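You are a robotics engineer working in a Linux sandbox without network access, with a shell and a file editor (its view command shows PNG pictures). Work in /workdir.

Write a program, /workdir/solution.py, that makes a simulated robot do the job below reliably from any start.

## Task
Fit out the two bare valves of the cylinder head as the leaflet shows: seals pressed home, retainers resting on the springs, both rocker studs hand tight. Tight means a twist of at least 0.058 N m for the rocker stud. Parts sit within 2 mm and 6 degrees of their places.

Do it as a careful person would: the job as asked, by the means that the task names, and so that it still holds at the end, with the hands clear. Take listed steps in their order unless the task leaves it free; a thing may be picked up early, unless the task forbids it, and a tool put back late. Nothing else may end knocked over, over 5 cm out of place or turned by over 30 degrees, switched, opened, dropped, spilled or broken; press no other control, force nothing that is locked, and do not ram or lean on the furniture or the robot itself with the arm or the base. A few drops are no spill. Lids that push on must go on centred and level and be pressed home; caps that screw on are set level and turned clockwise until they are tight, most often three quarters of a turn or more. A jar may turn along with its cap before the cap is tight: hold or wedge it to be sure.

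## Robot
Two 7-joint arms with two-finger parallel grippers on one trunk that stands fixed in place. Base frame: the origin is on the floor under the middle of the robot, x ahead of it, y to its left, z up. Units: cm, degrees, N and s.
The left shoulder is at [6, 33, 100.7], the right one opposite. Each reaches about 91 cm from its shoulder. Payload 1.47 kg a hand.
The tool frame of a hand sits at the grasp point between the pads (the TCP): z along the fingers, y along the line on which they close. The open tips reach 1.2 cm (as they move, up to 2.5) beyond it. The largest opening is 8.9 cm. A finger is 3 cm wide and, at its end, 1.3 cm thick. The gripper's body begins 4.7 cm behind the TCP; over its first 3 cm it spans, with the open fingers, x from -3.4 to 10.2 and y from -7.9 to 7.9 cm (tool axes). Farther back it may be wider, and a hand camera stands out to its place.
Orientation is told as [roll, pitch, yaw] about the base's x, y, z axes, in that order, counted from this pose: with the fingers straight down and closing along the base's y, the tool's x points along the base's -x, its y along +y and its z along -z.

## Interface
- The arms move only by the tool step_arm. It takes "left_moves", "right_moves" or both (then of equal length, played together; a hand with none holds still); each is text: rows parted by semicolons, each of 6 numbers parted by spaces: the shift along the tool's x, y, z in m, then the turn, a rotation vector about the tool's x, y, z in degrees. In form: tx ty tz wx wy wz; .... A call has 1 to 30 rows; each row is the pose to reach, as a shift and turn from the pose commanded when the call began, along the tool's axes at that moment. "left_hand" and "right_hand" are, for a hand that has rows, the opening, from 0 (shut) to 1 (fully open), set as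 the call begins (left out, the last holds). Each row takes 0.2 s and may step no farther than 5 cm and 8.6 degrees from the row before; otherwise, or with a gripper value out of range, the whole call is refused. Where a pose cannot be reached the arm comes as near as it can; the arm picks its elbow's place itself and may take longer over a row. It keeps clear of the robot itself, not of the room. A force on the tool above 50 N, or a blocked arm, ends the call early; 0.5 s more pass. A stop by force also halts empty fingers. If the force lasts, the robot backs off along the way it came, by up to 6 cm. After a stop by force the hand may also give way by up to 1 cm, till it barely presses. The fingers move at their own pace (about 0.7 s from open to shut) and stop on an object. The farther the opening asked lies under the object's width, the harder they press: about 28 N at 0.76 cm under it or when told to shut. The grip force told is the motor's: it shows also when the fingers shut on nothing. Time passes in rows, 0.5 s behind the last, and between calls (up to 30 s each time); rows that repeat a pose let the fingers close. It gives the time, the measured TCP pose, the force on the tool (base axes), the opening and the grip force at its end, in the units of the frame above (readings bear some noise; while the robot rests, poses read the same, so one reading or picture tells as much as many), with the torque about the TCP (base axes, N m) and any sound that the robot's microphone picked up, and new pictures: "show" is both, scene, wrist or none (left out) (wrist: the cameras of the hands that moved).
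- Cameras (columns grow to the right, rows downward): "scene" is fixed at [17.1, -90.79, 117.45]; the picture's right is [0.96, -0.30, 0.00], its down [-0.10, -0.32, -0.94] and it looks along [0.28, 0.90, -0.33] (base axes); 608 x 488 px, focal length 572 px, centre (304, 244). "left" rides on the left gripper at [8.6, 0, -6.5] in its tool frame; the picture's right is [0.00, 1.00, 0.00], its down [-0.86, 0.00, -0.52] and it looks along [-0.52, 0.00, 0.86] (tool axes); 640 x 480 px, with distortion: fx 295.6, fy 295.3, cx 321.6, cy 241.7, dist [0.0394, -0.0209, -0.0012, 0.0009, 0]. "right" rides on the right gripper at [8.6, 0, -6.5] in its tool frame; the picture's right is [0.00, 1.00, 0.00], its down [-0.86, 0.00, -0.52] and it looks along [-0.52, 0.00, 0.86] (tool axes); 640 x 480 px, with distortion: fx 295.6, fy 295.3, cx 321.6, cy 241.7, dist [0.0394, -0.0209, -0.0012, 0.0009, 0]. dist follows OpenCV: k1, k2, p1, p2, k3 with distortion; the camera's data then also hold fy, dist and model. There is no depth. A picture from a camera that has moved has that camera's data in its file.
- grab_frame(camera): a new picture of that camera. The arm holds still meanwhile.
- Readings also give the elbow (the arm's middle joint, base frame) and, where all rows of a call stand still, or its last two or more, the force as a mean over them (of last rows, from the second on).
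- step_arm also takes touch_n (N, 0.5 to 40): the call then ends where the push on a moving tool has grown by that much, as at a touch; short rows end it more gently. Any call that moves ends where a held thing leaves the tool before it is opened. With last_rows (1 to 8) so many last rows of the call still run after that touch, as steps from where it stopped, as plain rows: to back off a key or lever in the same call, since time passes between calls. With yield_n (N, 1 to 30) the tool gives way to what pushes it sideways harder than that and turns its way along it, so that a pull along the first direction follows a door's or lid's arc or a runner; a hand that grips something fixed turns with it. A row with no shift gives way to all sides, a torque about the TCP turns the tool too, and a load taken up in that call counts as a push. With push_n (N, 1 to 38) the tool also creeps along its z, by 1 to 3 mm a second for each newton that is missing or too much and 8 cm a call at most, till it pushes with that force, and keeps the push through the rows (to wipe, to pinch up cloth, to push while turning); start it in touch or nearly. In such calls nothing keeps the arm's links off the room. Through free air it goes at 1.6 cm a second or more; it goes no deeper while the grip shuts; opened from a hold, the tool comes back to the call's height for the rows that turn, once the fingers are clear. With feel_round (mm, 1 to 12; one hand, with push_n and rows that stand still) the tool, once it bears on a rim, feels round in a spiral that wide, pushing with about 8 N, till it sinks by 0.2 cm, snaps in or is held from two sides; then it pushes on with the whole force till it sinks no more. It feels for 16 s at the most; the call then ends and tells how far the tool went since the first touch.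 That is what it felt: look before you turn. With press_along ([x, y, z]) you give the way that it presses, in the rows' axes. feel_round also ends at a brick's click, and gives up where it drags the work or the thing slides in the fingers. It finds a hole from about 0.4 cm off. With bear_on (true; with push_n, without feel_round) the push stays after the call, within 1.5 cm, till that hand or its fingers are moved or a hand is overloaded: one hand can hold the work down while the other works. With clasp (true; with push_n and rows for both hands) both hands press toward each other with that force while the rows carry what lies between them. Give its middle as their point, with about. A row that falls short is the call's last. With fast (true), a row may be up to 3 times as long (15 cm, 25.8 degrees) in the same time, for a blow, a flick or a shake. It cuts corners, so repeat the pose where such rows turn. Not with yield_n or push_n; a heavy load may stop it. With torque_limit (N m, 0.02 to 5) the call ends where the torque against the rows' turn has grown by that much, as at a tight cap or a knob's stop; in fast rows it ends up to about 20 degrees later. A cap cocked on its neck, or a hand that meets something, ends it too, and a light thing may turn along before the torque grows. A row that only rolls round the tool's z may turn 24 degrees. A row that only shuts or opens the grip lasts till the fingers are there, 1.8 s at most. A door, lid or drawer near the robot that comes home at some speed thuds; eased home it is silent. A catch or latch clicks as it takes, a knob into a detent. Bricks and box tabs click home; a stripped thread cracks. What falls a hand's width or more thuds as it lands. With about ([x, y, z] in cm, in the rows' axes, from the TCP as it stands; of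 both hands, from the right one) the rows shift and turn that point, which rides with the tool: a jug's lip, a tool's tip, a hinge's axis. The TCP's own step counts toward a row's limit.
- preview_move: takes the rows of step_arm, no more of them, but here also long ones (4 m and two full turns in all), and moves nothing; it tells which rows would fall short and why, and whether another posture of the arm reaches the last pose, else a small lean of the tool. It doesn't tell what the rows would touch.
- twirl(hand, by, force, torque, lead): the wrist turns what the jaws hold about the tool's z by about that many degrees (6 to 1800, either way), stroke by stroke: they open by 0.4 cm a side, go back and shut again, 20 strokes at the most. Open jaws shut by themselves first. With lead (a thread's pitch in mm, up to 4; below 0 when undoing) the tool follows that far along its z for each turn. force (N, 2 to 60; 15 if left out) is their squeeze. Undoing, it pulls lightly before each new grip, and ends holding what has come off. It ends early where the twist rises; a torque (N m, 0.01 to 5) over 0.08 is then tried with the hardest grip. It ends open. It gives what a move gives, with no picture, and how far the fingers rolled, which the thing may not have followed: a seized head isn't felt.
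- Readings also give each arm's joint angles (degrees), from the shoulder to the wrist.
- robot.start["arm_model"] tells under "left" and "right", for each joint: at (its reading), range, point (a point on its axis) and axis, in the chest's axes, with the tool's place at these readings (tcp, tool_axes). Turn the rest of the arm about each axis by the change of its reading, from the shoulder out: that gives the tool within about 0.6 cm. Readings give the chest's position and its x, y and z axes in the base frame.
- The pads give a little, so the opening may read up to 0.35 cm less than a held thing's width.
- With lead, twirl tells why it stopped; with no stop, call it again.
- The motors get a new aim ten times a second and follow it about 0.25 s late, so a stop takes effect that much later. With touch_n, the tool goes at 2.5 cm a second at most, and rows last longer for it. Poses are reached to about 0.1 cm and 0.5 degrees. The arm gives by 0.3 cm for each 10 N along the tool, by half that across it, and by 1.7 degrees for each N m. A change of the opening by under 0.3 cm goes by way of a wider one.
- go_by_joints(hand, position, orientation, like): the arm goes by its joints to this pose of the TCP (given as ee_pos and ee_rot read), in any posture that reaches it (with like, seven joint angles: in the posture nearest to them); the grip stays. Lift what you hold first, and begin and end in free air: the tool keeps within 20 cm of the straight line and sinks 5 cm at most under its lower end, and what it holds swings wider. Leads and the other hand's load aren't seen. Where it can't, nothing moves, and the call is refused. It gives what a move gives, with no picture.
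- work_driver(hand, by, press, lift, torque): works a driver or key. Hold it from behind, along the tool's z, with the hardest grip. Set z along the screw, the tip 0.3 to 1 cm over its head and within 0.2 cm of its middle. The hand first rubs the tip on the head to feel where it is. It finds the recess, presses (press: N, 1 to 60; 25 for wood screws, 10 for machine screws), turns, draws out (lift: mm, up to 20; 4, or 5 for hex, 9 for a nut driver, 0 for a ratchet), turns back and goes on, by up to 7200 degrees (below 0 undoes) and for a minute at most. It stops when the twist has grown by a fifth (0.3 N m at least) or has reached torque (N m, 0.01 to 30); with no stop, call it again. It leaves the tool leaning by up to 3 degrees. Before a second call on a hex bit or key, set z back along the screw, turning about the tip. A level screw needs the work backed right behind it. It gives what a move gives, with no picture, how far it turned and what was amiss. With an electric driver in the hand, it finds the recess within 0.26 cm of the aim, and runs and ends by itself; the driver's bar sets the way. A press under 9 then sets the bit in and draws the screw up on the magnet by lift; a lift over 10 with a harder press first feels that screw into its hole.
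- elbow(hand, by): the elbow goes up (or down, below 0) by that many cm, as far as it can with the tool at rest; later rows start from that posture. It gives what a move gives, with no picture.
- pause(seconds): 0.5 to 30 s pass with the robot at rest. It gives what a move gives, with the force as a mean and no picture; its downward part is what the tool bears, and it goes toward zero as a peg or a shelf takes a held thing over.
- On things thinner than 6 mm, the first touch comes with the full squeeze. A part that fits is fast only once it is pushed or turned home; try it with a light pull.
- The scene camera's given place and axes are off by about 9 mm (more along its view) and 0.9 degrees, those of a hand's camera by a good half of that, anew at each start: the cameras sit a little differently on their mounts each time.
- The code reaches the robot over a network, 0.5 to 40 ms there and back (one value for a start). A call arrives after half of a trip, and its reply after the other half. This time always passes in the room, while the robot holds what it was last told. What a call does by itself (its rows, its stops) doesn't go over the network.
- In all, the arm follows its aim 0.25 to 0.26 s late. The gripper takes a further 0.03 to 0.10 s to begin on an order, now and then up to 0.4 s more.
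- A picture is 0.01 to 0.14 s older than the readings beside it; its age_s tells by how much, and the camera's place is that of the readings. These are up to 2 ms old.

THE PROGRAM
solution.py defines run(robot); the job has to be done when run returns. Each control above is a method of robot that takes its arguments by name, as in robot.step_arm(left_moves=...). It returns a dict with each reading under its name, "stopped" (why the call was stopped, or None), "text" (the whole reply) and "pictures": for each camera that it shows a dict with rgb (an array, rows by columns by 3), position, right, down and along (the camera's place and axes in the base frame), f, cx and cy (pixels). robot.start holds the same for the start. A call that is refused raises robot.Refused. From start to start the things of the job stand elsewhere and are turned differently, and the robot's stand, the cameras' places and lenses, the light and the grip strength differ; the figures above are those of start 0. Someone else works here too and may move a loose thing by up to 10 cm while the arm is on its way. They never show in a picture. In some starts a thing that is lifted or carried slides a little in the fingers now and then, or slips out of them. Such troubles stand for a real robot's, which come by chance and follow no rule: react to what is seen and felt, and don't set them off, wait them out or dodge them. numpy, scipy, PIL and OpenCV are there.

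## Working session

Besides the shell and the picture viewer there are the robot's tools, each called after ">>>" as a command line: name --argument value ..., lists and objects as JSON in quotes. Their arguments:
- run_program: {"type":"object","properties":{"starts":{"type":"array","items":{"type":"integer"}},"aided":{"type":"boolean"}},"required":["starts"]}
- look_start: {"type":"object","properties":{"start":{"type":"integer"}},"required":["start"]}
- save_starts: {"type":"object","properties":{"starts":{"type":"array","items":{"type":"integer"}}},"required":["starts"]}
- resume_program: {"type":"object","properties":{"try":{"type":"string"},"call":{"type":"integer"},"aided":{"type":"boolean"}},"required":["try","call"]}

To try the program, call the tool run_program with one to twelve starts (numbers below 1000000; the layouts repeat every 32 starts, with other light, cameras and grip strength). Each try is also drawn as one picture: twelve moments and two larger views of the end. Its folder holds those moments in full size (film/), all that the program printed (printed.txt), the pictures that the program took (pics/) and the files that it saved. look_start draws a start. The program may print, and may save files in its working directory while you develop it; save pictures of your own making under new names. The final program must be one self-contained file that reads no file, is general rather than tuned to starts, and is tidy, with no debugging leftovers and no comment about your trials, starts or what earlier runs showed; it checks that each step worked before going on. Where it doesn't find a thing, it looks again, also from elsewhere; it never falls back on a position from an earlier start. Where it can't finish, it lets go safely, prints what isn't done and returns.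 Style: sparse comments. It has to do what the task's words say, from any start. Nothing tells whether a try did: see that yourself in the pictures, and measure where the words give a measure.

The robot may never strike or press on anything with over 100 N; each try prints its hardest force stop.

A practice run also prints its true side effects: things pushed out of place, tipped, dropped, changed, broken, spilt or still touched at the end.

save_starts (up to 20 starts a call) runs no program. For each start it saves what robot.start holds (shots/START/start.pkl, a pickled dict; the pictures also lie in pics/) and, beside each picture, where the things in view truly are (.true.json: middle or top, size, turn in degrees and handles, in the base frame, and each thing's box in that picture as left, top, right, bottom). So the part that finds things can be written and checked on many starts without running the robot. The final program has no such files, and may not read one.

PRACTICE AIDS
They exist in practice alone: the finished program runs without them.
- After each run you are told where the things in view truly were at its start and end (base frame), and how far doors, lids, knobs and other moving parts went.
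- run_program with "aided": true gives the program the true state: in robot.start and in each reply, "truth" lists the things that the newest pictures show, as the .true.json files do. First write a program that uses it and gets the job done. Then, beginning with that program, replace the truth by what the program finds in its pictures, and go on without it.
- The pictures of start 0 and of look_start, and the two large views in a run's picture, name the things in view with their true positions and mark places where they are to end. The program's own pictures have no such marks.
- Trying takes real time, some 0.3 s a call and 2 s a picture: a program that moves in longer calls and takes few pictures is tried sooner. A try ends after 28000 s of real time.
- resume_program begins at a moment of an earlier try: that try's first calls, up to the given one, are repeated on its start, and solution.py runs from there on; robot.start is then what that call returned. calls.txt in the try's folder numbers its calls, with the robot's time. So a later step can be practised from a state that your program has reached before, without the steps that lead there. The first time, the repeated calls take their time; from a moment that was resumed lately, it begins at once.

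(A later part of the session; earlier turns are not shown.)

```bash
cd /workdir; wc -l src/*.py; cat src/g_job.py
```

```text
   86 src/a_base.py
  176 src/b_view.py
  218 src/c_shape.py
  307 src/d_see.py
  218 src/e_arm.py
  268 src/f_plan.py
  578 src/g_job.py
 1851 total
# ---------------------------------------------------------------- the job

LEFT, RIGHT = VALVES.values()
THREAD, LEAD = 1.1, 0.19
TIGHT, TWIST_MARGIN = 0.058, 0.045
# The parts in their places, in the leaflet's order; the studs as they stand before they are screwed in.
GOALS = [Part(shape, place) for shape, *place in [
    (SHIM, 0, LEFT, 0), (PLATE, STUD_X, (LEFT + RIGHT) / 2, BOSS_TOP),
    (SEAT, 0, LEFT, 0.15), (SEAT, 0, RIGHT, 0), (STUD, STUD_X, LEFT, 2.15), (STUD, STUD_X, RIGHT, 2.15),
    (SEAL, 0, LEFT, 1.05), (SEAL, 0, RIGHT, 1.05), (SPRING, 0, LEFT, 0.32), (SPRING, 0, RIGHT, 0.17),
    (RETAINER, 0, LEFT, 4.92), (RETAINER, 0, RIGHT, 4.77)]]
STEPS = [*product(["fit"], GOALS[:6]), *product(["screw in", "tighten"], GOALS[4:6]), *product(["fit"], GOALS[6:])]
# For each shape: the height at which it first meets something on its way down, how far above its place
# it may stop and still be past every rim for sure, and the score at which it counts as seen there.
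Entry = namedtuple("Entry", "height slack score")
ENTRY = {SHIM: Entry(STEM_TOP, 1.2, 0.7), PLATE: Entry(BOSS_TOP + 0.3, 0.3, 0.35), SEAT: Entry(STEM_TOP, 0.45, 0.85),
         STUD: Entry(2.5, -9, 0.22), SEAL: Entry(STEM_TOP, 2.0, 0.55), SPRING: Entry(STEM_TOP, 0.3, 0.42),
         RETAINER: Entry(5.4, 0.22, 0.53)}


def label(goal):
    side = "left" if goal.position[1] > LEFT - 1 else "right"
    return goal.shape.name if goal.shape in (SHIM, PLATE) else f"{side} {goal.shape.name}"


def hand_pose(held, axes, goal):
    """The hand's pose, near these axes, that brings the held part to the goal."""
    if held.shape.round:
        frame = frame_of(axes @ held.axes[:, 2])
        axes = frame @ frame_of(goal.axes[:, 2] @ frame) @ frame.T @ axes
    else:
        axes = goal.axes @ held.axes.T
    return goal.position - axes @ held.position, axes


def misplacement(part, goal):
    """How far the part is off sideways; for the plate, at the worse of its holes."""
    points = np.outer([0] if part.shape.round else [-2.37, 2.37], Y)
    return norm((part.place(points) - goal.place(points))[:, :2]).max()


class Job:
    def __init__(self, robot):
        self.robot, self.calibration = robot, Calibration(np.zeros(4), [])
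        self.arms = [Arm(robot, side, self.calibration) for side in SIDES]
        self.active, self.loose, self.fitted, self.done = None, [], {}, set()
        self.surveys, self.fresh, self.unsure, self.missed = [], False, True, []

    @property
    def todo(self):
        return [step for step in STEPS if step not in self.done]

    def others(self, part=None):
        return [other for other in [*self.loose, *self.fitted.values()] if other is not part]

    def use(self, arm):
        """Gets the other arm out of this one's way, and this one into a good posture."""
        if self.active is not arm or arm.wound:
            self.park()
            self.active = arm
            arm.note(arm.reply)
        arm.ease()

    def travel(self, arm, pose, **options):
        for _ in range(2):
            self.use(arm)
            view = arm.go(*arm.over(arm.pose, pose, self.others(), arm.held), **options)
            if arm.held or not arm.wound:
                break
        return view

    def park(self):
        if arm := self.active:
            try:
                arm.go(*arm.over(arm.pose, arm.parked(), self.others(), arm.held))
            except Short:
                arm.shift(Z * max(16 - arm.position[2], 0.1), touch_n=8)
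            if arm.wound or norm(arm.position - arm.parked()[0]) > 8:
                arm.unwind()
            arm.ease()
        self.active = None

    # ------------------------------------------------------------ looking

    def locate(self):
        """Finds the head in the first pictures, or else from high above the bench."""
        for tilt in (None, 35, 50, 20):
            for arm in self.arms if tilt else ():
                arm.go((np.array([45, 20 * arm.sign, 115]), hand_axes(-20 * arm.sign, tilt - 20)), look=True)
            views = [arm.view() for arm in self.arms]
            found = sorted(((find_head(view), view) for view in views), key=lambda pair: -pair[0][0])
            if found[0][0][0] > 4:
                calibration = Calibration(found[0][0][1:], views)
                if max([calibration.place(view) for _, view in found]) > 4:
                    break
        else:
            raise Trouble("the cylinder head was not found")
        self.calibration, self.active = calibration, self.arms[0]
        for arm in self.arms:
            arm.calibration = calibration
            arm.note(arm.reply)

    def survey(self):
        """Looks over the bench with both hands and finds the loose parts; each survey looks from new places."""
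        offset = np.array([(0, 0, 0), (-2, 4, -2), (2, -5, 1), (0, 2, 3)][len(self.surveys) % 4])
        views = []
        for arm in sorted(self.arms, key=lambda arm: (arm is self.active) != bool(self.surveys)):
            s = arm.sign
            poses = [arm.eye_at(offset + (x, y * s, z), yaw * s, tilt) for x, y, z, yaw, tilt in [
                (-20, -6, 15, 90, 12), (-20, 15, 15, 90, 12), (-6, 9, 21, 130, 35), (-6, 5, 21, 230, 35),
                (-23, 12, 15, -90, 12), (-23, 33, 15, -90, 12)]]
            for pose in poses[::-1] if arm.twist(*arm.pose) * s > 0 else poses:
                try:
                    views.append(self.travel(arm, pose, gap=8.9, look=True))
                except Trouble as trouble:
                    print(trouble)
        for view in views:
            self.calibration.place(view, learn=False)
        self.surveys.append(views)
        self.loose, self.fresh, self.unsure = [], True, False
        self.find_parts([Sight(view) for view in views])
        log('survey', [v.holes for v in views], np.round(self.calibration.state[:3], 2), ' '.join('%s%.2f' % (p.shape.name[-4:], p.score) for p in self.loose))  #DEV
        record_survey(views, self)  #DEV

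    def find_parts(self, sights):
        """Finds the parts that are not fitted: on the table and the rack, else at their places or on the deck."""
        self.recheck(sights)
        table, doubtful = Search(sights), {}
        for shape in (SHIM, SEAL, SEAT, PLATE, SPRING, STUD, RETAINER):
            found = table.find(shape, self.missing(shape), self.others())
            self.loose += [part for part in found if self.trust(part) > 1.3 * shape.sure][:self.missing(shape)]
            doubtful[shape] = [part for part in found if part not in self.loose]
        for goal in [goal for verb, goal in self.todo if verb == "fit" and goal not in self.fitted][:2]:
            if self.missing(goal.shape):
                self.take_stock(goal, sights)
        for shape, found in doubtful.items():
            if self.missing(shape) and len(self.surveys) > 1:
                # What the first pictures showed on the deck as well is no fallen part.
                first = [Sight(view) for view in self.surveys[0]]
                found += [part for part in Search(sights, deck=True).find(shape, self.missing(shape), self.others())
                          if fit(part, first, [0] * 6, stages=0).edge_score < 0.45 * part.edge_score]
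            self.loose += sorted(found, key=self.trust, reverse=True)[:self.missing(shape)]

    def trust(self, part):
        """The part's score, less for each time that it was not found there at close range."""
        return part.score * 0.8 ** sum(other.shape is part.shape and norm(other.middle - part.middle) < 2 for other in self.missed)

    def missing(self, shape):
        return sum(goal.shape is shape for goal in GOALS) - sum(part.shape is shape for part in self.others())

    def feel_height(self):
        """Touches the table at a free spot, as the pictures leave its height a millimetre unsure."""
        arm, spot = self.active, np.r_[Planner(self.arms, self.loose, self.active).front_spots()[0], TABLE]
        self.travel(arm, (spot + 9 * Z, hand_axes(arm.outward(spot, DOWN) + 90 * arm.sign, 0)), gap=0)
        arm.go((spot + (tip_reach(0) + 0.8) * Z, arm.axes), touch_n=2)
        arm.shift(-1.5 * Z, touch_n=2, pace=0.1)
        log('felt', bool(arm.stopped), round(arm.reading[0][2] - tip_reach(0) - TABLE, 2), round(self.calibration.state[2], 2))  #DEV
        if arm.stopped and abs(arm.position[2] - tip_reach(0) - TABLE) < 0.6:
            self.calibration.felt_height(arm.reading[0][2] - tip_reach(0) - TABLE)
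        arm.shift(7 * Z)

    def sharpen(self, part, view):
        """The loose part as a close view shows it; the parts round it must be where they were, too."""
        sight, others, shape = Sight(view), self.others(part), part.shape
        for other in self.loose if not self.fresh else ():
            if other is not part and sight.shows(other.place(other.shape.faces) + 0.3 * Z, self.others(other)).mean() > 0.9:
                if fit(other, [sight], (0.2, 0.2, 0.05, 1, 1, 1), self.others(other), stages=2).score < 0.35 * other.shape.sure:
                    raise Lost(f"a {other.shape.name} is not where it was")
        if not sight.model(part, others):
            return part
        tilt = 5 if shape.height < 1 else 3 if 3 < part.lean < 177 else 0.3
        spin = 3 if shape is PLATE or 45 < part.lean < 135 else 0
        seen = likeliest(fit(part, [sight], (play, play, 0.03, tilt, tilt, spin), others) for play in (0.15, 0.45))
        record('pick', view, part, others, seen)  #DEV
        if seen.score < 0.6 * shape.sure and seen.edge_score < 0.3 or norm(seen.middle - part.middle) > 0.6 + self.fresh:
            self.missed += [part] * self.fresh
            raise Lost(f"the {shape.name} is not where it was")
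        return settled(seen)

    def look_at_load(self, arm, pose, doubt=False):
        """Moves to the pose and sees how the part sits in the fingers: as it was taken, or after a slide."""
        view = arm.go(pose, look=True)
        sights, others, load = [Sight(view)], self.others(), arm.taken.moved(*arm.pose)
        shape = load.shape
        seen = fit(load, sights, (0.12, 0.04, 0.05, 0.4, 2 if shape.height < 1 else 0.6, 0.3), others, arm.axes)
        play = (0.12, 0.05, 0.2, 0.4, 0.6, 0) if shape is STUD and not doubt else (0.25, 0.05, 0.2, 1, 5, 1)
        slid = likeliest(fit(Part(shape, load.position - drop * Z, load.axes), sights, play, others, arm.axes)
                         for drop in (0, 0.45, 0.9))
        record('held', view, load, others, seen)  #DEV
        if slid.score > seen.score + (0.02 if doubt else 0.06):
            log('SLID %.2f' % slid.score, np.round(slid.middle - load.middle, 2), round(slid.lean))  #DEV
            seen = slid
        arm.held = seen.within(*arm.pose)
        return seen.score

    def inspect(self, goal, sights):
        """The part at this place as the sights show it, if there is one, and whether it sits right."""
        shape = goal.shape
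        others = [part for part in self.others() if part.shape is not shape or misplacement(part, goal) > 1]
        if shape is PLATE:
            seen = likeliest(fit(goal, sights, (play, play, 0.02, 0.5, 0.5, 10 * play), others) for play in (0.15, 0.45))
        else:
            seen = fit(goal, sights, (0.05, 0.05, 0.1, 1.5, 1.5, 0), others)
        if shape not in (PLATE, STUD):
            high = likeliest(fit(Part(shape, goal.position + lift * Z), sights, (0.1, 0.1, 0.2, 6, 6, 0), others)
                             for lift in np.arange(0.35, ENTRY[shape].height - goal.position[2] + 0.4, 0.6))
            seen = high if high.score > seen.score + 0.06 else seen
        record('placed', sights[0].view, goal, others, seen)  #DEV
        if seen.score < ENTRY[shape].score:
            return None, False
        slack = 0.27 if shape is PLATE else 0.2
        return seen, misplacement(seen, goal) < slack and seen.position[2] < goal.position[2] + 0.25 and seen.lean < 6

    def take_stock(self, goal, sights, placed=False):
        """Notes the part at this place as fitted or as loose; tells whether there is one.

        A seal counts only once it is pressed, a stud only in a plate that sits right.
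        """
        seen, right = self.inspect(goal, sights)
        sure = placed and "snap" in self.active.heard
        if sure or right and (placed or goal.shape is not SEAL) and (goal.shape is not STUD or GOALS[1] in self.fitted):
            self.fitted[goal] = Part(goal.shape, goal.position)
        elif seen:
            self.loose.append(seen)
        return bool(seen or sure)

    def recheck(self, sights):
        """Reopens the steps whose parts lie open to knocks and have left their places."""
        stacks = [[goal for goal in GOALS if goal in self.fitted and not norm(goal.position[:2] - [0, y])] for y in (LEFT, RIGHT)]
        studs = [goal for goal in GOALS[4:6] if goal in self.fitted and ("screw in", goal) not in self.done]
        gone = [goal for goal in [stack[-1] for stack in stacks if stack] + studs if not self.inspect(self.fitted[goal], sights)[0]]
        if GOALS[1] in self.fitted and GOALS[5] not in self.fitted and not self.inspect(GOALS[1], sights)[1]:
            gone += [GOALS[1], *studs]
        for goal in set(gone):
            log('REOPEN', label(goal))  #DEV
            del self.fitted[goal]
            self.done.discard(("fit", goal))

    # ------------------------------------------------------------ handling

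    def plan(self, parts, targets=()):
        """The first of the parts that can be carried toward a target, or else aside, and its carry."""
        for part in parts:
            planner = Planner(self.arms, self.others(part), self.active)
            for _ in range(8):
                carry = planner.rescue(part) if targets is None else planner.route(part, targets)
                if not carry:
                    break
                log('plan', describe(carry))  #DEV
                if self.in_reach(part, carry):
                    return part, carry
        return None

    def in_reach(self, part, carry):
        """Asks the robot about the carry, and bars the pose that it cannot reach."""
        arm, grip = carry.arm, carry.grip
        self.use(arm)
        pick, place = grip.pose(carry.part, carry.pick.spin), grip.pose(carry.target.part, carry.place.spin)
        before, after, above = [(pose[0] + way[-1], pose[1]) for pose, way in (
            (pick, carry.pick.empty), (pick, carry.pick.laden), (place, carry.place.laden))]
        first = arm.over(arm.pose, before, self.others()) + [pick, after]
        if arm.reaches(first + arm.over(after, above, self.others(part), carry.part.within(*pick)) + [place]):
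            return True
        arm.barred.append(place if arm.reaches(first) else pick)
        return False

    def pick(self, part, carry):
        arm, grip, access = carry.arm, carry.grip, carry.pick
        position, axes = grip.pose(carry.part, access.spin)
< truncated lines 278-317 >
...xes = hand_pose(arm.held, arm.grip.pose(rest, place.spin)[1], rest)
        self.travel(arm, (position + (target.drop + 2) * Z, axes))
        doubt = target.kind == UNKNOWN
        if not doubt:
            doubt = self.look_at_load(arm, (position + 2 * Z, axes)) < 0.8 * rest.shape.sure
            position, axes = hand_pose(arm.held, axes, rest)
        heights = (target.drop + 0.9, target.drop - 0.4) if target.drop > 1 else (1, -1.2)
        arm.go(*[(position + height * Z, axes) for height in heights], touch_n=2)
        self.loose.append(Part(rest.shape, np.r_[arm.load.position[:2], rest.position[2]], rest.axes))
        self.unsure |= doubt or arm.load.position[2] > rest.position[2] + target.drop + 0.2
        log('put down', np.round(arm.load.position - rest.position, 2), truth_near(arm.load, rest))  #DEV
        self.release(arm, place.gap)
        arm.shift(RISE * Z, touch_n=8)

    def insert(self, arm, goal, place):
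        """Lines the held part up with its place by sight, then lowers it by touch; if need be, again from another side."""
        hover = Part(goal.shape, np.r_[goal.position[:2], ENTRY[goal.shape].height + 1.1])
        for attempt in range(3):
            position, axes = hand_pose(arm.held, arm.grip.pose(goal, place.spin)[1], hover)
            self.travel(arm, (position + Z, axes))
            for _ in range(3):
                self.look_at_load(arm, hand_pose(arm.held, axes, hover), attempt > 0)
                if norm(arm.load.position[:2] - goal.position[:2]) < 0.25 and arm.load.lean < 3:
                    break
            arm.settle(*hand_pose(arm.held, axes, Part(goal.shape, hover.position - 0.6 * Z)))
            if self.lower(arm, goal):
                return place
            arm.barred.append(arm.pose)
            arm.shift((hover.position - arm.load.position) * Z, touch_n=10)
            if arm.stopped:
                return place
            place = Planner([arm], self.others(), arm).access(goal, arm.grip, arm, goal.shape.drop) or place
        raise Trouble(f"the {label(goal)} does not go in")

    def lower(self, arm, goal):
        """Brings the held part down past every rim, feeling round where it rests on one."""
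        def miss():
            log('  low', np.round(arm.load.position - goal.position, 2), arm.stopped[-90:-45], arm.heard, arm.reply[arm.side + '_force'], truth_near(arm.load, goal))  #DEV
            return arm.load.position - goal.position

        def press(force, aim=0.0):
            arm.shift(-miss() * [aim, aim, 1] - 0.6 * Z, touch_n=force, pace=1.5)

        shape, slack, arm.heard = goal.shape, ENTRY[goal.shape].slack, ""
        press(3, 0.6)
        if shape is PLATE:
            for _ in range(6):
                if norm(miss()[:2]) < 0.09:
                    break
                arm.shift(0.3 * Z - 0.6 * miss() * [1, 1, 0])
                press(2)
            return miss()[2] < slack
        for _ in range(3):
            before = miss()[2]
            if before < slack:
                break
            arm.step([arm.pose] * 2, push_n=6, feel_round=3, press_along=list(-Z @ arm.axes))
            if miss()[2] > before - 0.15:
                break
        if shape is SEAL:
            if miss()[2] < slack and "snap" not in arm.heard:
                press(16)
            return "snap" in arm.heard or miss()[2] < 0.15
        if shape is STUD:
            return "two sides" in arm.stopped and miss()[2] < 0.9 and norm(miss()[:2]) < 0.5
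        return miss()[2] < max(slack, 0.3)

    def fish_out(self, part):
        """Drags a part out from under the head's overhang, with the fingers laid between the table and the head's face."""
        (x, y, z), gap = part.middle, np.ptp(part.place(part.shape.faces)[:, 1]) + 1.1
        for tilt, arm in product((30, 34, 38, 45), self.arms) if x > -11.7 and z < TABLE + 2 and gap < 8.5 else ():
            axes = hand_axes(180, tilt)
            points, back = np.r_[finger_points(gap), BODY] @ axes.T, -axes[:, 2]
            ends = [x + 0.3, y, TABLE + 0.1] - points[points[:, 2].argmin()] * [1, 0, 1] - np.outer(np.arange(0, 6, 0.1), X)
            end = ends[(clearance(ends[:, None] + points).min(1) > 0).argmax()]
            start, drag = end - 0.8 * X, min(x + 12.4, 3) * X
            way = along(np.array([end, end - drag, end - drag + RISE * back]))
            if clearance(way[:, None] + points, self.others(part)).min() < -0.1 or arm.effort(way, axes).max() > 1.5:
                continue
            self.travel(arm, (start + RISE * back, axes), gap=gap, look=True)
            arm.go((start + 0.7 * back, axes), touch_n=3)
            arm.go((start - 0.4 * Z, axes), touch_n=2, pace=0.2)
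            log('fish down', np.round(arm.position - end, 2), bool(arm.stopped), tilt, arm.side)  #DEV
            arm.shift(min(ends[0, 0] - start[0], 2.2) * X + 0.03 * Z, touch_n=3, pace=0.2)
            log('fish in', np.round(arm.position - end, 2), bool(arm.stopped), arm.reply[arm.side + '_force'])  #DEV
            arm.step([arm.pose], gap=0)
            log('fish grip', arm.gap, arm.reply[arm.side + '_force'])  #DEV
            arm.shift(0.12 * Z - drag, touch_n=5, pace=0.5)
            log('fish out', np.round(arm.position - end, 2), arm.gap, arm.stopped[:60], truth_near(part))  #DEV
            arm.step([arm.pose], gap=gap)
            arm.shift(RISE * back, touch_n=8)
            self.unsure = True
            return True
        return False

    def fit_in(self, goal):
        """Does one carry toward the goal, or out of the wanted part's way; tells whether the part is in its place now."""
        if goal in self.fitted:
            return True
        shape = goal.shape
        parts = sorted((part for part in self.loose if part.shape is shape),
                       key=lambda part: (misplacement(part, goal) > 1, part.lean > 35))
        if not parts:
            raise Lost(f"no {shape.name} is in sight")
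        standing = [part for part in self.loose if shape is PLATE and part.shape is STUD and part.middle[2] > 4]
        choice = self.plan(standing) or self.plan(parts, [Target(goal, shape.drop, 0, FINAL)])
        if (not choice or choice[1].grip.cost > 6) and shape.height > 1.3 and any(self.fish_out(part) for part in parts):
            return False
        near = sorted((part for part in self.loose if part not in parts), key=lambda part: norm(part.middle - parts[0].middle))
        near = [part for part in near if norm(part.middle - parts[0].middle) < 7]
        if not (choice := choice or self.plan(parts, None) or self.plan(near)):
            raise Lost(f"there is no way to take the {shape.name}")
        part, carry = choice
        arm = carry.arm
        self.pick(part, carry)
        if carry.target.kind != FINAL:
            self.put_down(arm, carry.target, carry.place)
            return False
        self.release(arm, self.insert(arm, goal, carry.place).gap)
        view = arm.go((np.r_[arm.position[:2], max(arm.position[2] + 5, 11)], arm.axes), look=True)
        if not self.take_stock(goal, [Sight(view)], placed=True):
            raise Lost(f"the {label(goal)} is not in its place")
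        return goal in self.fitted

    def clear(self):
        """After a mishap: lifts the hand, and sets what it still holds down on the table."""
        arm = self.active
        if not arm:
            return
        if not arm.held and arm.gap > 0.3:
            arm.step([arm.pose], gap=arm.gap + 0.5)
        arm.shift(Z * np.clip(12 - arm.position[2], 0.1, 7), touch_n=8)
        if arm.held:
            planner = Planner([arm], self.others(), arm)
            for rest in planner.rests(arm.held.shape):
                if place := planner.access(rest.part, arm.grip, arm, 0.6):
                    return self.put_down(arm, rest, place)
            arm.shift(Z * (TABLE - arm.position[2]), touch_n=3)
            self.release(arm, arm.gap + 1)
            arm.shift(RISE * Z)

    # ------------------------------------------------------------ screwing

    def stroke(self, stud, grips, yaws, gap, sink=0.0):
        """The arm and the grip that can turn the stud farthest at a time, with the first yaw and the span."""
        ways = []
        spins = np.array([about(Z, yaw) for yaw in yaws])
        for grip in grips:
            positions, axes = grip.pose(stud, spins)
            roomy = hand_room(positions - sink * Z, axes, gap, self.others(stud)).min(1) > 0.03
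            for arm in self.arms:
                free = roomy & (arm.effort(positions + Z, axes) < 1.3) & (np.abs(arm.twist(positions, axes)) < 120)
                for start, end in np.flatnonzero(np.diff(np.r_[0, free, 0])).reshape(-1, 2):
                    if (span := min(yaws[start] - yaws[end - 1], 165)) > 25:
                        ways.append((np.log(span) - grip.tilt / 70 + 0.03 * (arm is self.active),
                                     arm, grip, (yaws[start] + yaws[end - 1] + span) / 2, span))
        if not ways:
            raise Trouble(f"the {label(stud)} cannot be turned")
        log('stroke', [(w[1].side, w[2].tilt, int(w[3]), int(w[4])) for w in [max(ways, key=lambda way: way[0])]])  #DEV
        return max(ways, key=lambda way: way[0])[1:]

    def turn_stud(self, arm, stud, degrees, lead=0.0, **options):
        """Turns the hand clockwise about the stud, following the thread's lead."""
        (position, axes), centre = arm.pose, stud.position
        steps = np.linspace(0, degrees, 1 + int(np.ceil(abs(degrees) / (20 if options.get("fast") else 8.3))))[1:]
        arm.step([(centre + about(Z, -a) @ (position - centre) - lead * a / 360 * Z, about(Z, -a) @ axes) for a in steps], **options)
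        if arm.stopped:
            raise Trouble(f"the hand was held up at the {label(stud)}: {arm.stopped}")

    def take_hold(self, arm, stud, pose, width):
        arm.go(pose, touch_n=4)
        if norm(arm.position - pose[0]) > 0.5:
            raise Trouble(f"the fingers met something at the {label(stud)}")
        arm.step([arm.pose], gap=0)
        if abs(arm.gap - width) > 0.35:
            raise Trouble(f"the fingers missed the {label(stud)}")

    def screw_in(self, goal):
        """Runs the stud down by its shank, on which the fingers slip once it is seated."""
        stud, down = self.fitted[goal], Part(STUD, goal.position - THREAD * Z)
        left = stud.position[2] - down.position[2]
        grips = [proper_grip(STUD, STUD.holds[0], tilt, 0.9, 0) for tilt in TILTS[:9]]
        arm, grip, first, span = self.stroke(stud, grips, np.arange(360, 0, -5), 2.2, left)
        position, axes = grip.pose(stud, about(Z, first))
        self.travel(arm, (position + 3.5 * Z, axes), gap=1.9)
        for turned in np.arange(0, left / LEAD * 360 + 160, span):
            self.take_hold(arm, stud, (position - min(LEAD * turned / 360, left) * Z, axes), grip.width)
            self.turn_stud(arm, stud, span, LEAD)
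            arm.step([arm.pose], gap=1.9)
            self.turn_stud(arm, stud, -span, fast=True)
        seen, right = self.inspect(down, [Sight(arm.shift(5 * Z, look=True))])
        if not seen:
            raise Lost(f"the {label(goal)} is not screwed in")
        log('screwed', truth_near(seen, down))  #DEV
        stud.position[2] = down.position[2] if right else min(seen.position[2], goal.position[2])
        return right

    def twist_on(self, arm, stud):
        """The torque with which the stud resists the hand, in N m."""
        lever = turn(Z * self.calibration.state[3]) @ (arm.position - stud.position) / 100
        return arm.reply[arm.side + "_torque"][2] + np.cross(lever, arm.reply[arm.side + "_force"])[2]

    def tighten(self, goal):
        """Turns the stud by its hexagon until it holds the twist. Only the fingers' corners fit in beside the plate's riser."""
        stud = self.fitted[goal]
        grips = [proper_grip(STUD, STUD.holds[2], tilt, 0.28 - tilt / 43, -1.15) for tilt in range(0, 22, 3)]
        arm, grip, first, span = self.stroke(stud, grips, np.arange(194, 146, -2) + 18 * (stud.position[1] < LEFT - 1), 2.1)
        position, axes = grip.pose(stud, about(Z, first))
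        self.travel(arm, (position + 5 * Z, axes), gap=2.6, look=True)
        arm.go((position + 1.3 * Z, axes), touch_n=3)
        for back in (0, 0.05, 0.1, 0.15):
            arm.settle(position + 0.9 * Z - back * X, axes)
            arm.go((position - 0.7 * Z - back * X, axes), touch_n=3, pace=0.2)
            log('hex off', np.round(arm.position - position, 2), bool(arm.stopped), arm.reply[arm.side + '_force'])  #DEV
            if arm.position[2] < position[2]:
                break
        self.take_hold(arm, stud, (arm.position + 0.08 * Z, arm.axes), grip.width)
        twists = [TIGHT]
        for _ in range(round(span / 4.6)):
            self.turn_stud(arm, stud, 4.6)
            twists.append(self.twist_on(arm, stud))
            log('  hex %.3f' % twists[-1], arm.gap, arm.heard, arm.reply[arm.side + '_force'], [t['yaw'] for t in arm.reply.get('truth', []) if 'stud' in t['name'] and abs(t['centre'][1] - self.calibration.state[1] - stud.position[1]) < 1])  #DEV
            if tight := np.mean(twists[-2:]) > TIGHT + TWIST_MARGIN:
                break
        arm.step([arm.pose], gap=2.4)
        arm.shift(6 * Z, touch_n=6)
        if not tight:
            self.done.remove(("screw in", goal))
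        return tight

    # ------------------------------------------------------------ the order of things

    def work(self):
        """Takes the first step that is open, again and again; after a mishap it looks over the bench anew."""
        actions, patience = {"fit": self.fit_in, "screw in": self.screw_in, "tighten": self.tighten}, dict.fromkeys(STEPS, 12)
        while steps := [step for step in self.todo if patience[step] > 0 or step[0] != "tighten"]:
            if DEV.get('skip') and patience[steps[0]] < DEV['skip']: log('SKIP', label(steps[0][1])); self.done.add(steps[0]); self.fitted.setdefault(steps[0][1], Part(steps[0][1].shape, steps[0][1].position)); continue  #DEV
            if patience[step := steps[0]] <= 0:
                break
            checkpoint(self)  #DEV
            patience[step] -= 1
            try:
                if self.unsure:
                    self.clear()
                    self.survey()
                elif actions[step[0]](step[1]):
                    self.done.add(step)
                    for arm in self.arms:
                        arm.barred = []
            except Trouble as trouble:
                print(trouble)
                self.unsure = True


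def run(robot):
    job = Job(robot)
    try:
        job.locate()
        job.survey()
        job.feel_height()
        job.work()
    except Trouble as trouble:
        print(trouble)
    try:
        job.clear()
        job.park()
    except Trouble as trouble:
        print(trouble)
    if job.todo:
        print("not done:", ", ".join(f"{verb} the {label(goal)}" for verb, goal in job.todo))
```

```bash
cd /workdir; sed -n 274,320p src/g_job.py
```

```text
        way = [(position + offset, axes) for offset in access.empty[:0:-1]]
        arm.go(*way[1:], (position + access.empty[1] * min(1, 1.2 / norm(access.empty[1])), axes), touch_n=3)
        if not arm.stopped:
            flat = part.shape.height < 1 and hand_room(position, axes, grip.width, (), False).min() < 0.1
            arm.settle(position - 0.4 * flat * Z, axes)
        log('pick off', np.round(arm.position - position, 2), bool(arm.stopped))  #DEV
        if norm(arm.position - position) > 0.55:
            arm.go(*[pose for pose in way[::-1] if pose[0][2] > arm.position[2]], touch_n=6)
            arm.barred.append((position, axes))
            raise Lost(f"the fingers met something on their way to the {part.shape.name}")
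        arm.step([arm.pose], gap=0)
        log('grip %.2f/%.2f' % (arm.gap, grip.width), arm.reply[arm.side + '_finger_force'], arm.reply[arm.side + '_force'])  #DEV
        if not -0.45 < arm.gap - grip.width < 0.5:
            arm.step([arm.pose], gap=access.gap)
            arm.go(*way[::-1], touch_n=6)
            self.missed.append(part)
            raise Lost(f"the fingers missed the {part.shape.name}")
        arm.held = arm.taken = taken.within(*arm.pose)
        arm.held.position[1] -= arm.held.middle[1]
        arm.width, arm.grip = arm.gap, grip
        self.loose.remove(seen)
        way = [(position + offset, axes) for offset in access.laden[1:]]
        try:
            arm.go(*way, pace=2)
        except Lost:
            arm.go(*[pose for pose in way if pose[0][2] > arm.position[2]], touch_n=6)
            raise

    def release(self, arm, gap):
        arm.held = None
        arm.step([arm.pose], gap=gap)

    def put_down(self, arm, target, place):
        """Lowers the held part onto the table; one that is to tip over is let go just above it."""
        rest = target.part
        position, axes = hand_pose(arm.held, arm.grip.pose(rest, place.spin)[1], rest)
        self.travel(arm, (position + (target.drop + 2) * Z, axes))
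        doubt = target.kind == UNKNOWN
        if not doubt:
            doubt = self.look_at_load(arm, (position + 2 * Z, axes)) < 0.8 * rest.shape.sure
            position, axes = hand_pose(arm.held, axes, rest)
        heights = (target.drop + 0.9, target.drop - 0.4) if target.drop > 1 else (1, -1.2)
        arm.go(*[(position + height * Z, axes) for height in heights], touch_n=2)
        self.loose.append(Part(rest.shape, np.r_[arm.load.position[:2], rest.position[2]], rest.axes))
        self.unsure |= doubt or arm.load.position[2] > rest.position[2] + target.drop + 0.2
        log('put down', np.round(arm.load.position - rest.position, 2), truth_near(arm.load, rest))  #DEV
        self.release(arm, place.gap)
```

```bash
cd /workdir; cat src/f_plan.py
```

```text
# ---------------------------------------------------------------- planning

def box(*spans):
    """Points on the edges and the near face of a box on the hand; the last span counts back from the TCP."""
    grid = np.stack(np.meshgrid(*[np.linspace(a, b, 2 + int((b - a) / 1.6)) for a, b in spans]), -1).reshape(-1, 3)
    ends = (grid == grid.min(0)) | (grid == grid.max(0))
    return grid[(ends.sum(1) > 1) | (grid[:, 2] == spans[2][0])] * [1, 1, -1]


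# A finger's edges, from its tip up to its heel: half its width, how far out from the pad, how far from the tip.
FINGER = ([(1.5, out, 0) for out in (0, 0.5, 1.05)] + [(1.5, out, h) for out in (0, 1.3) for h in (0.4, 1, 1.6, 2.3, 3)]
          + [(1.78, out, h) for out in (0.2, 1.8) for h in (3.6, 4.6, 5.8)] + [(1.78, 1, 3.6)]
          + [(0.9, 2.4, 4.1), (0.9, 3, 4.1), (0.9, 3.6, 4.1), (0.9, 3.9, 4.5), (0.9, 3.9, 5.5), (0.9, 3.7, 6.6)])
# The gripper's body, its plug, the camera with its stalk, and the wrist.
BODY = np.concatenate([box((-2.6, 3), (-5.2, 5.2), (4.7, 15)), box((-5.5, -3.4), (-1.7, 1.7), (8, 12)),
                       box((8.4, 10.2), (-1.3, 1.3), (6.1, 9.8)), box((3, 11.1), (-1.3, 1.3), (7.7, 10)),
                       ring(4.5, -16, 12)[0], ring(6, -22, 12)[0]])
SPINS = np.array([about(Z, yaw) for yaw in range(0, 360, 10)])
TILTS = (0, 6, 12, 18, 25, 32, 38, 45, 52, 58, 75, 90, 105, 114, 122, 135, 142, 148, 165, 180)
RISE = 6.0


def finger_points(gap, spacing=0.5):
    """Points on both fingers, in the tool's frame."""
    return finger_outline(spacing) + np.outer(np.sign(finger_outline(spacing)[:, 1]), Y) * gap / 2 + tip_reach(gap) * Z


@cache
def finger_outline(spacing):
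    return np.array([(x, side * (out + 1e-6), -height) for half, out, height in FINGER for side in (-1, 1)
                     for x in np.linspace(-half, half, 1 + round(2 * half / spacing / (1 + (height > 2) / 2)))])


def hand_room(position, axes, gap, parts, whole=True):
    """How much room each point of the hand, or of its fingertips, has beyond what it needs. Poses may be stacked."""
    points = finger_points(gap)
    needs = 0.03 + 0.05 * (tip_reach(gap) - points[:, 2])
    if whole:
        points, needs = np.r_[points, BODY], np.r_[needs, np.full(len(BODY), 0.45)]
    else:
        points, needs = points[needs < 0.09], needs[needs < 0.09]
    return clearance(position[..., None, :] + points @ np.swapaxes(axes, -1, -2), parts) - needs


def tightness(room):
    return np.inf if room.min() < 0 else 0.7 * np.exp(-room.min() / 0.35) + 0.02 * np.exp(-room / 0.5).sum() ** 0.7


def along(way):
    """Offsets along a way, and on upward from its end."""
    legs = [np.linspace(a, b, 1 + int(norm(b - a) / 1.1), endpoint=False) for a, b in zip(way, way[1:])]
    return np.concatenate(legs + [way[-1] + np.outer([0, 2, 4.5, 8, 12], Z)])


class Grip:
    """The hand's pose in the frame of the part that it holds."""

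    def __init__(self, position, axes, width, cost):
        self.position, self.axes, self.width, self.cost = position, axes, width, cost
        self.tilt = angle(axes[:, 2], -Z)

    def pose(self, part, spin):
        axes = part.axes @ spin
        return part.position + axes @ self.position, axes @ self.axes


def proper_grip(shape, hold, tilt, depth, shift, yaw=0):
    """A grip on one of the shape's holds, with the fingertips so deep past it and shifted so far along their edge."""
    height, width, low, high = hold
    axes = hand_axes(yaw, tilt)
    tip = shape.anchor + Z * height + axes @ [shift, 0, depth]
    position, cost = tip - axes[:, 2] * tip_reach(width), np.inf
    x, y, z = ((shape.rims[0] - tip) @ axes).T
    fits = (shape.distance(position + finger_points(width + 0.25, 0.25) @ axes.T).min() > 0.1
            and not ((np.abs(x) < 1.5) & (np.abs(y) > width / 2 + 0.1) & (z < 0)).any())
    for aside in (0, -0.3, 0.3) if fits else ():
        band = (shape.anchor + Z * np.linspace(low, high, 40)[:, None] + aside * X - tip) @ axes
        depths = -band[(np.abs(band[:, 0]) < 1.4) & (band[:, 2] < 0), 2]
        share = min(len(depths) / 40 * (high - low) / min(high - low, 1.4), 1)
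        if share > 0.25:
            cost = min(cost, 4 * (1 - share) + 3 * (1 - min(depths.max() / 0.5, 1)) + 10 * abs(aside)
                       + 0.4 * abs(shift) + 0.3 * shape.holds.index(hold) / min(high - low, 1) + min(abs(tilt), 45) / 60)
    return Grip(position, axes, width, cost)


@cache
def proper_grips(shape):
    low, high = (60, 130) if shape.height < 1 else (60, 100) if shape is PLATE else (150, 190)
    tilts = [tilt for tilt in sorted({*TILTS, *np.negative(TILTS)}) if not low < abs(tilt) < high]
    depths = (-0.3, -0.13, 0.03, 0.16, 0.3, 0.5) if shape.height < 2 else (0.03, 0.3, 0.55, 0.9)
    shifts = (0, -0.5, 0.5, -1, 1) + (-1.35, 1.35) * (shape.height < 2 and shape.round)
    ways = list(product(shape.holds, tilts, depths, shifts, (0,) if shape.round else (0, 180)))
    for hold, tilt, shift in product(shape.holds, tilts, shifts) if shape.height < 1 else ():
        sine, cosine = np.sin(np.radians(tilt)), np.cos(np.radians(tilt))
        height = hold[0] if cosine > 0 else shape.height - hold[0]
        to_ground = (height - 0.05 + shift * sine * np.sign(cosine) - 1.5 * abs(sine)) / abs(cosine)
        ways.append((hold, tilt, min(to_ground, 0.6), shift))
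    return [proper_grip(shape, *way) for way in ways]


def rough_grips(part, others):
    """Grips on whatever of the part comes between the pads, with the fingertips as deep as they go."""
    body, depths = part.place(np.r_[part.shape.rims[0], part.shape.faces]) - part.middle, np.arange(-2, 1.2, 0.07)
    for yaw, tilt, shift in product(range(0, 360, 12), (-30, -15, 0, 15, 28, 40), np.arange(-2.1, 2.2, 0.7)):
        axes = hand_axes(yaw, tilt)
        points = body @ axes - shift * X
        points = points[np.abs(points[:, 0]) < 1.6]
        if len(points) < 9 or (width := np.ptp(points[:, 1])) > 7.4:
            continue
        centre = points[:, 1].min() + width / 2
        positions = part.middle + ([shift, centre, -tip_reach(width)] + np.outer(depths, Z)) @ axes.T
        free = np.all([hand_room(positions, axes, width + spare, others, False).min(1) > 0 for spare in (0, 0.7)], 0)
        k = max(np.r_[free, False].argmin() - 1, 0)
        inside = np.minimum(1.5 - np.abs(points[:, 0]), depths[k] - points[:, 2])
        sides = [(side * (points[:, 1] - centre) > width / 2 - 0.12) & (inside > 0.1) for side in (-1, 1)]
        if all(side.any() for side in sides):
            skew = norm((points[sides[0], None] - points[sides[1]])[..., ::2]).min() / width
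            cost = 9 + 10 * skew + 0.5 * abs(shift) - 5 * min(0.6, *[inside[side].max() for side in sides])
            yield Grip(part.local(positions[k]), part.axes.T @ axes, width, cost if skew < 0.35 else np.inf)


# A way is a list of offsets from the hand's pose at the part: one for the open hand, one for it with the part.
FINAL, KNOWN, UNKNOWN = range(3)
Access = namedtuple("Access", "cost spin gap empty laden")
# The kind of a target: the part's place, a rest whose pose is known, or one where it falls into a pose of its own.
Target = namedtuple("Target", "part drop cost kind")
Carry = namedtuple("Carry", "cost arm part grip pick target place")


class Planner:
    """Finds the grip and the arm with which a part can be taken and put somewhere else."""

    def __init__(self, arms, others, active):
        self.arms, self.others, self.active, self.known = arms, others, active, {}

    def access(self, part, grip, arm, drop=None):
        """The best way for the arm to pick the part up or, given the drop that is allowed, to put it down."""
        key = part, grip, drop
            spins = SPINS if part.shape.round else SPINS[:1]
            positions, axes = grip.pose(part, spins)
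            positions = positions + Z * (drop or 0)
            costs = (angle(axes[..., 2], -Z) / 45) ** 2
            costs[costs > (3.2 if (drop or 0) > 1 else 2.1)] = np.inf
            for gap, whole in ((grip.width, False), (grip.width + 0.7, False), (grip.width + 0.7, True)):
                if (free := costs < np.inf).any():
                    room = hand_room(positions[free], axes[free], gap, self.others, whole)
                    costs[free] += np.where(room.min(1) < 0, np.inf, 0)
            self.known[key] = spins, positions, axes, costs, {}
        spins, positions, axes, costs, ways = self.known[key]
        costs = costs + arm.effort(positions, axes)
        best = None
        for k in np.argsort(costs):
            if costs[k] >= (best.cost - 0.3 if best else np.inf):
                break
            if k not in ways:
                ways[k] = self.ways(part, grip, positions[k], axes[k], drop is None)
            if ways[k]:
                cost, gap, empty, laden = ways[k]
                cost += costs[k] + arm.effort(positions[k] + [empty[-1], laden[-1]] + 0.5 * Z, axes[k]).max()
                if cost < (best.cost if best else np.inf):
                    best = Access(cost, spins[k], gap, empty, laden)
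        return best

    def ways(self, part, grip, position, axes, picking):
        """The opening and the ways in and out that leave the hand and the part room, with their cost."""
        ways = [np.array([0 * Z, RISE * Z])]
        back = -axes[:, 2]
        if picking and back[2] < 0.97:
            for side, lift, slant in product((0, -5, 5), (0.3, 2.2), (back, unit(back - 0.6 * Z))):
                ways.append(np.cumsum([0 * Z, 0.2 * Z, side * Y, (lift - 0.2) * Z, (RISE - lift) * slant], 0))
        best = (np.inf,)
        for (k, way), spare in product(enumerate(ways[:5]), (1.3, 0.7)):
            cost = 0.3 * (k > 0) + (spare < 1) * (0.6 if picking else 0.2)
            if cost < best[0] - 0.3:
                cost += tightness(hand_room(position + along(way), axes, grip.width + spare, self.others))
                best = min(best, (cost, grip.width + spare, way), key=lambda option: option[0])
        body = part.place(part.shape.faces)
        for way in [best[2]] + ways if best[0] < np.inf else ():
            room = clearance(body + along(way)[:, None], self.others).min(1)
            if not picking or (room.min() > min(room[0], 0.2) - 0.05 and room[-6:].min() > min(room[0] + 0.1, 0.2) - 0.05
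                               and hand_room(position + along(way), axes, grip.width, self.others).min() > 0):
                return *best, way
        return None

    def carry(self, part, targets, grips=None):
        """The best carry to any of the targets; a weak grip counts for more on the way to a final place."""
        best, bound = None, 99
        for grip in sorted(grips or proper_grips(part.shape), key=lambda grip: grip.cost):
            if grip.cost > bound:
                break
            for arm in self.arms:
                pick = self.access(part, grip, arm)
                for target in targets if pick else ():
                    if place := self.access(target.part, grip, arm, target.drop):
                        cost = (grip.cost + 2 * (target.kind == FINAL) * max(grip.cost - 2.5, 0) + pick.cost + place.cost
                                + target.cost + 0.3 * (arm is not self.active))
                        if cost < (best.cost if best else np.inf):
                            best = Carry(cost, arm, part, grip, pick, target, place)
                            bound = min(bound, cost - 1.2, grip.cost + 1.5 + target.cost)
        return best

    def roomiest(self, spots):
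        """The spot that lies farthest from the parts; of those with room enough, the first."""
        room = [min([norm(spot - part.middle[:2]) for part in self.others] + [9]) for spot in spots]
        return np.array(spots[np.argmax(room)], float)

    def front_spots(self):
        """Two free places on the table before the rack."""
        spots = [(-24, y) for y in sorted(range(-24, 25, 2), key=lambda y: abs(y - 5))]
        first = self.roomiest(spots)
        return first, self.roomiest([spot for spot in spots if abs(spot[1] - first[1]) >= 10])

    def side_spots(self):
        """A free place at each end of the rack, well clear of the table's edge."""
        return [self.roomiest([(x, y) for x in (-16, -12, -20)]) for y in (38, -37)]

    def rests(self, shape):
        """Poses in which a part may be put down for a new grip."""
        headings = [0] if shape.round else [0, 90, 270]
        ways = [(0, headings, 0.1, 0)]
        if shape.height > 1.3:
            ways.append((90, range(0, 360, 45), 0.7, 1))
        elif shape is not SHIM:
            ways.append((180, headings, 0.1, 0) if shape.round else (202, headings, 0.5, 0))
        spots = [*product(self.side_spots(), [0]), *product(self.front_spots(), [2])]
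        return [Target(resting(shape, *spot, lean, heading), drop, cost + risk, KNOWN)
                for lean, headings, drop, cost in ways for spot, risk in spots for heading in headings]

    def tips(self, shape):
        """Poses just over the table from which a flat part falls onto its right side."""
        ways = ((64, 2.6), (68, 1.9), (72, 1.3), (76, 1.3)) if shape.round else ((-52, 1.3), (-60, 1.3))
        return [Target(resting(shape, *spot, lean, heading), drop, (abs(lean) - 60) / 2.5 + 1.2 * drop, UNKNOWN)
                for spot in (*self.front_spots(), self.side_spots()[0]) for heading in range(0, 360, 45) for lean, drop in ways]

    def route(self, part, targets):
        """The first carry on the way to one of the targets: straight there, or by way of the table.

        A flat part that lies upside down is tipped over first, and a lying stud is stood up.
        """
        def cheapest(carries):
            return min(filter(None, carries), key=lambda carry: carry.cost, default=None)

        shape, starts = part.shape, [part]
        if overturned := shape in (PLATE, SEAT, RETAINER) and part.lean > 110:
            targets = self.tips(shape)
        elif shape is STUD and part.lean > 45 and targets:
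            targets = [rest for rest in self.rests(shape) if rest.part.lean < 45]
        if shape in (SHIM, SPRING):
            starts = [p for p in (part, Part.around(shape, part.middle, part.axes @ about(X, 180))) if p.lean < 125]
        best = cheapest(self.carry(start, targets) for start in starts)
        if best and best.cost < 8 + 9 * overturned:
            return best
        found = []
        for rest in self.rests(shape):
            first = cheapest(self.carry(start, [rest]) for start in starts)
            if first and (second := self.carry(rest.part, targets) if targets else first):
                found.append(first._replace(cost=first.cost + second.cost))
                if abs(rest.part.lean - 90) > 45 or len(found) > 3:
                    break
        return cheapest(found + [best])

    def rescue(self, part):
        """A carry to the open table, as it lies, for a part that no proper grip reaches."""
        height = TABLE + part.middle[2] - part.place(part.shape.faces)[:, 2].min()
        targets = [Target(Part.around(part.shape, np.r_[spot, height], about(Z, yaw) @ part.axes), 0.9, 0, UNKNOWN)
                   for spot in self.front_spots() for yaw in (0, -90, 90)]
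        return self.carry(part, targets, rough_grips(part, self.others))
```

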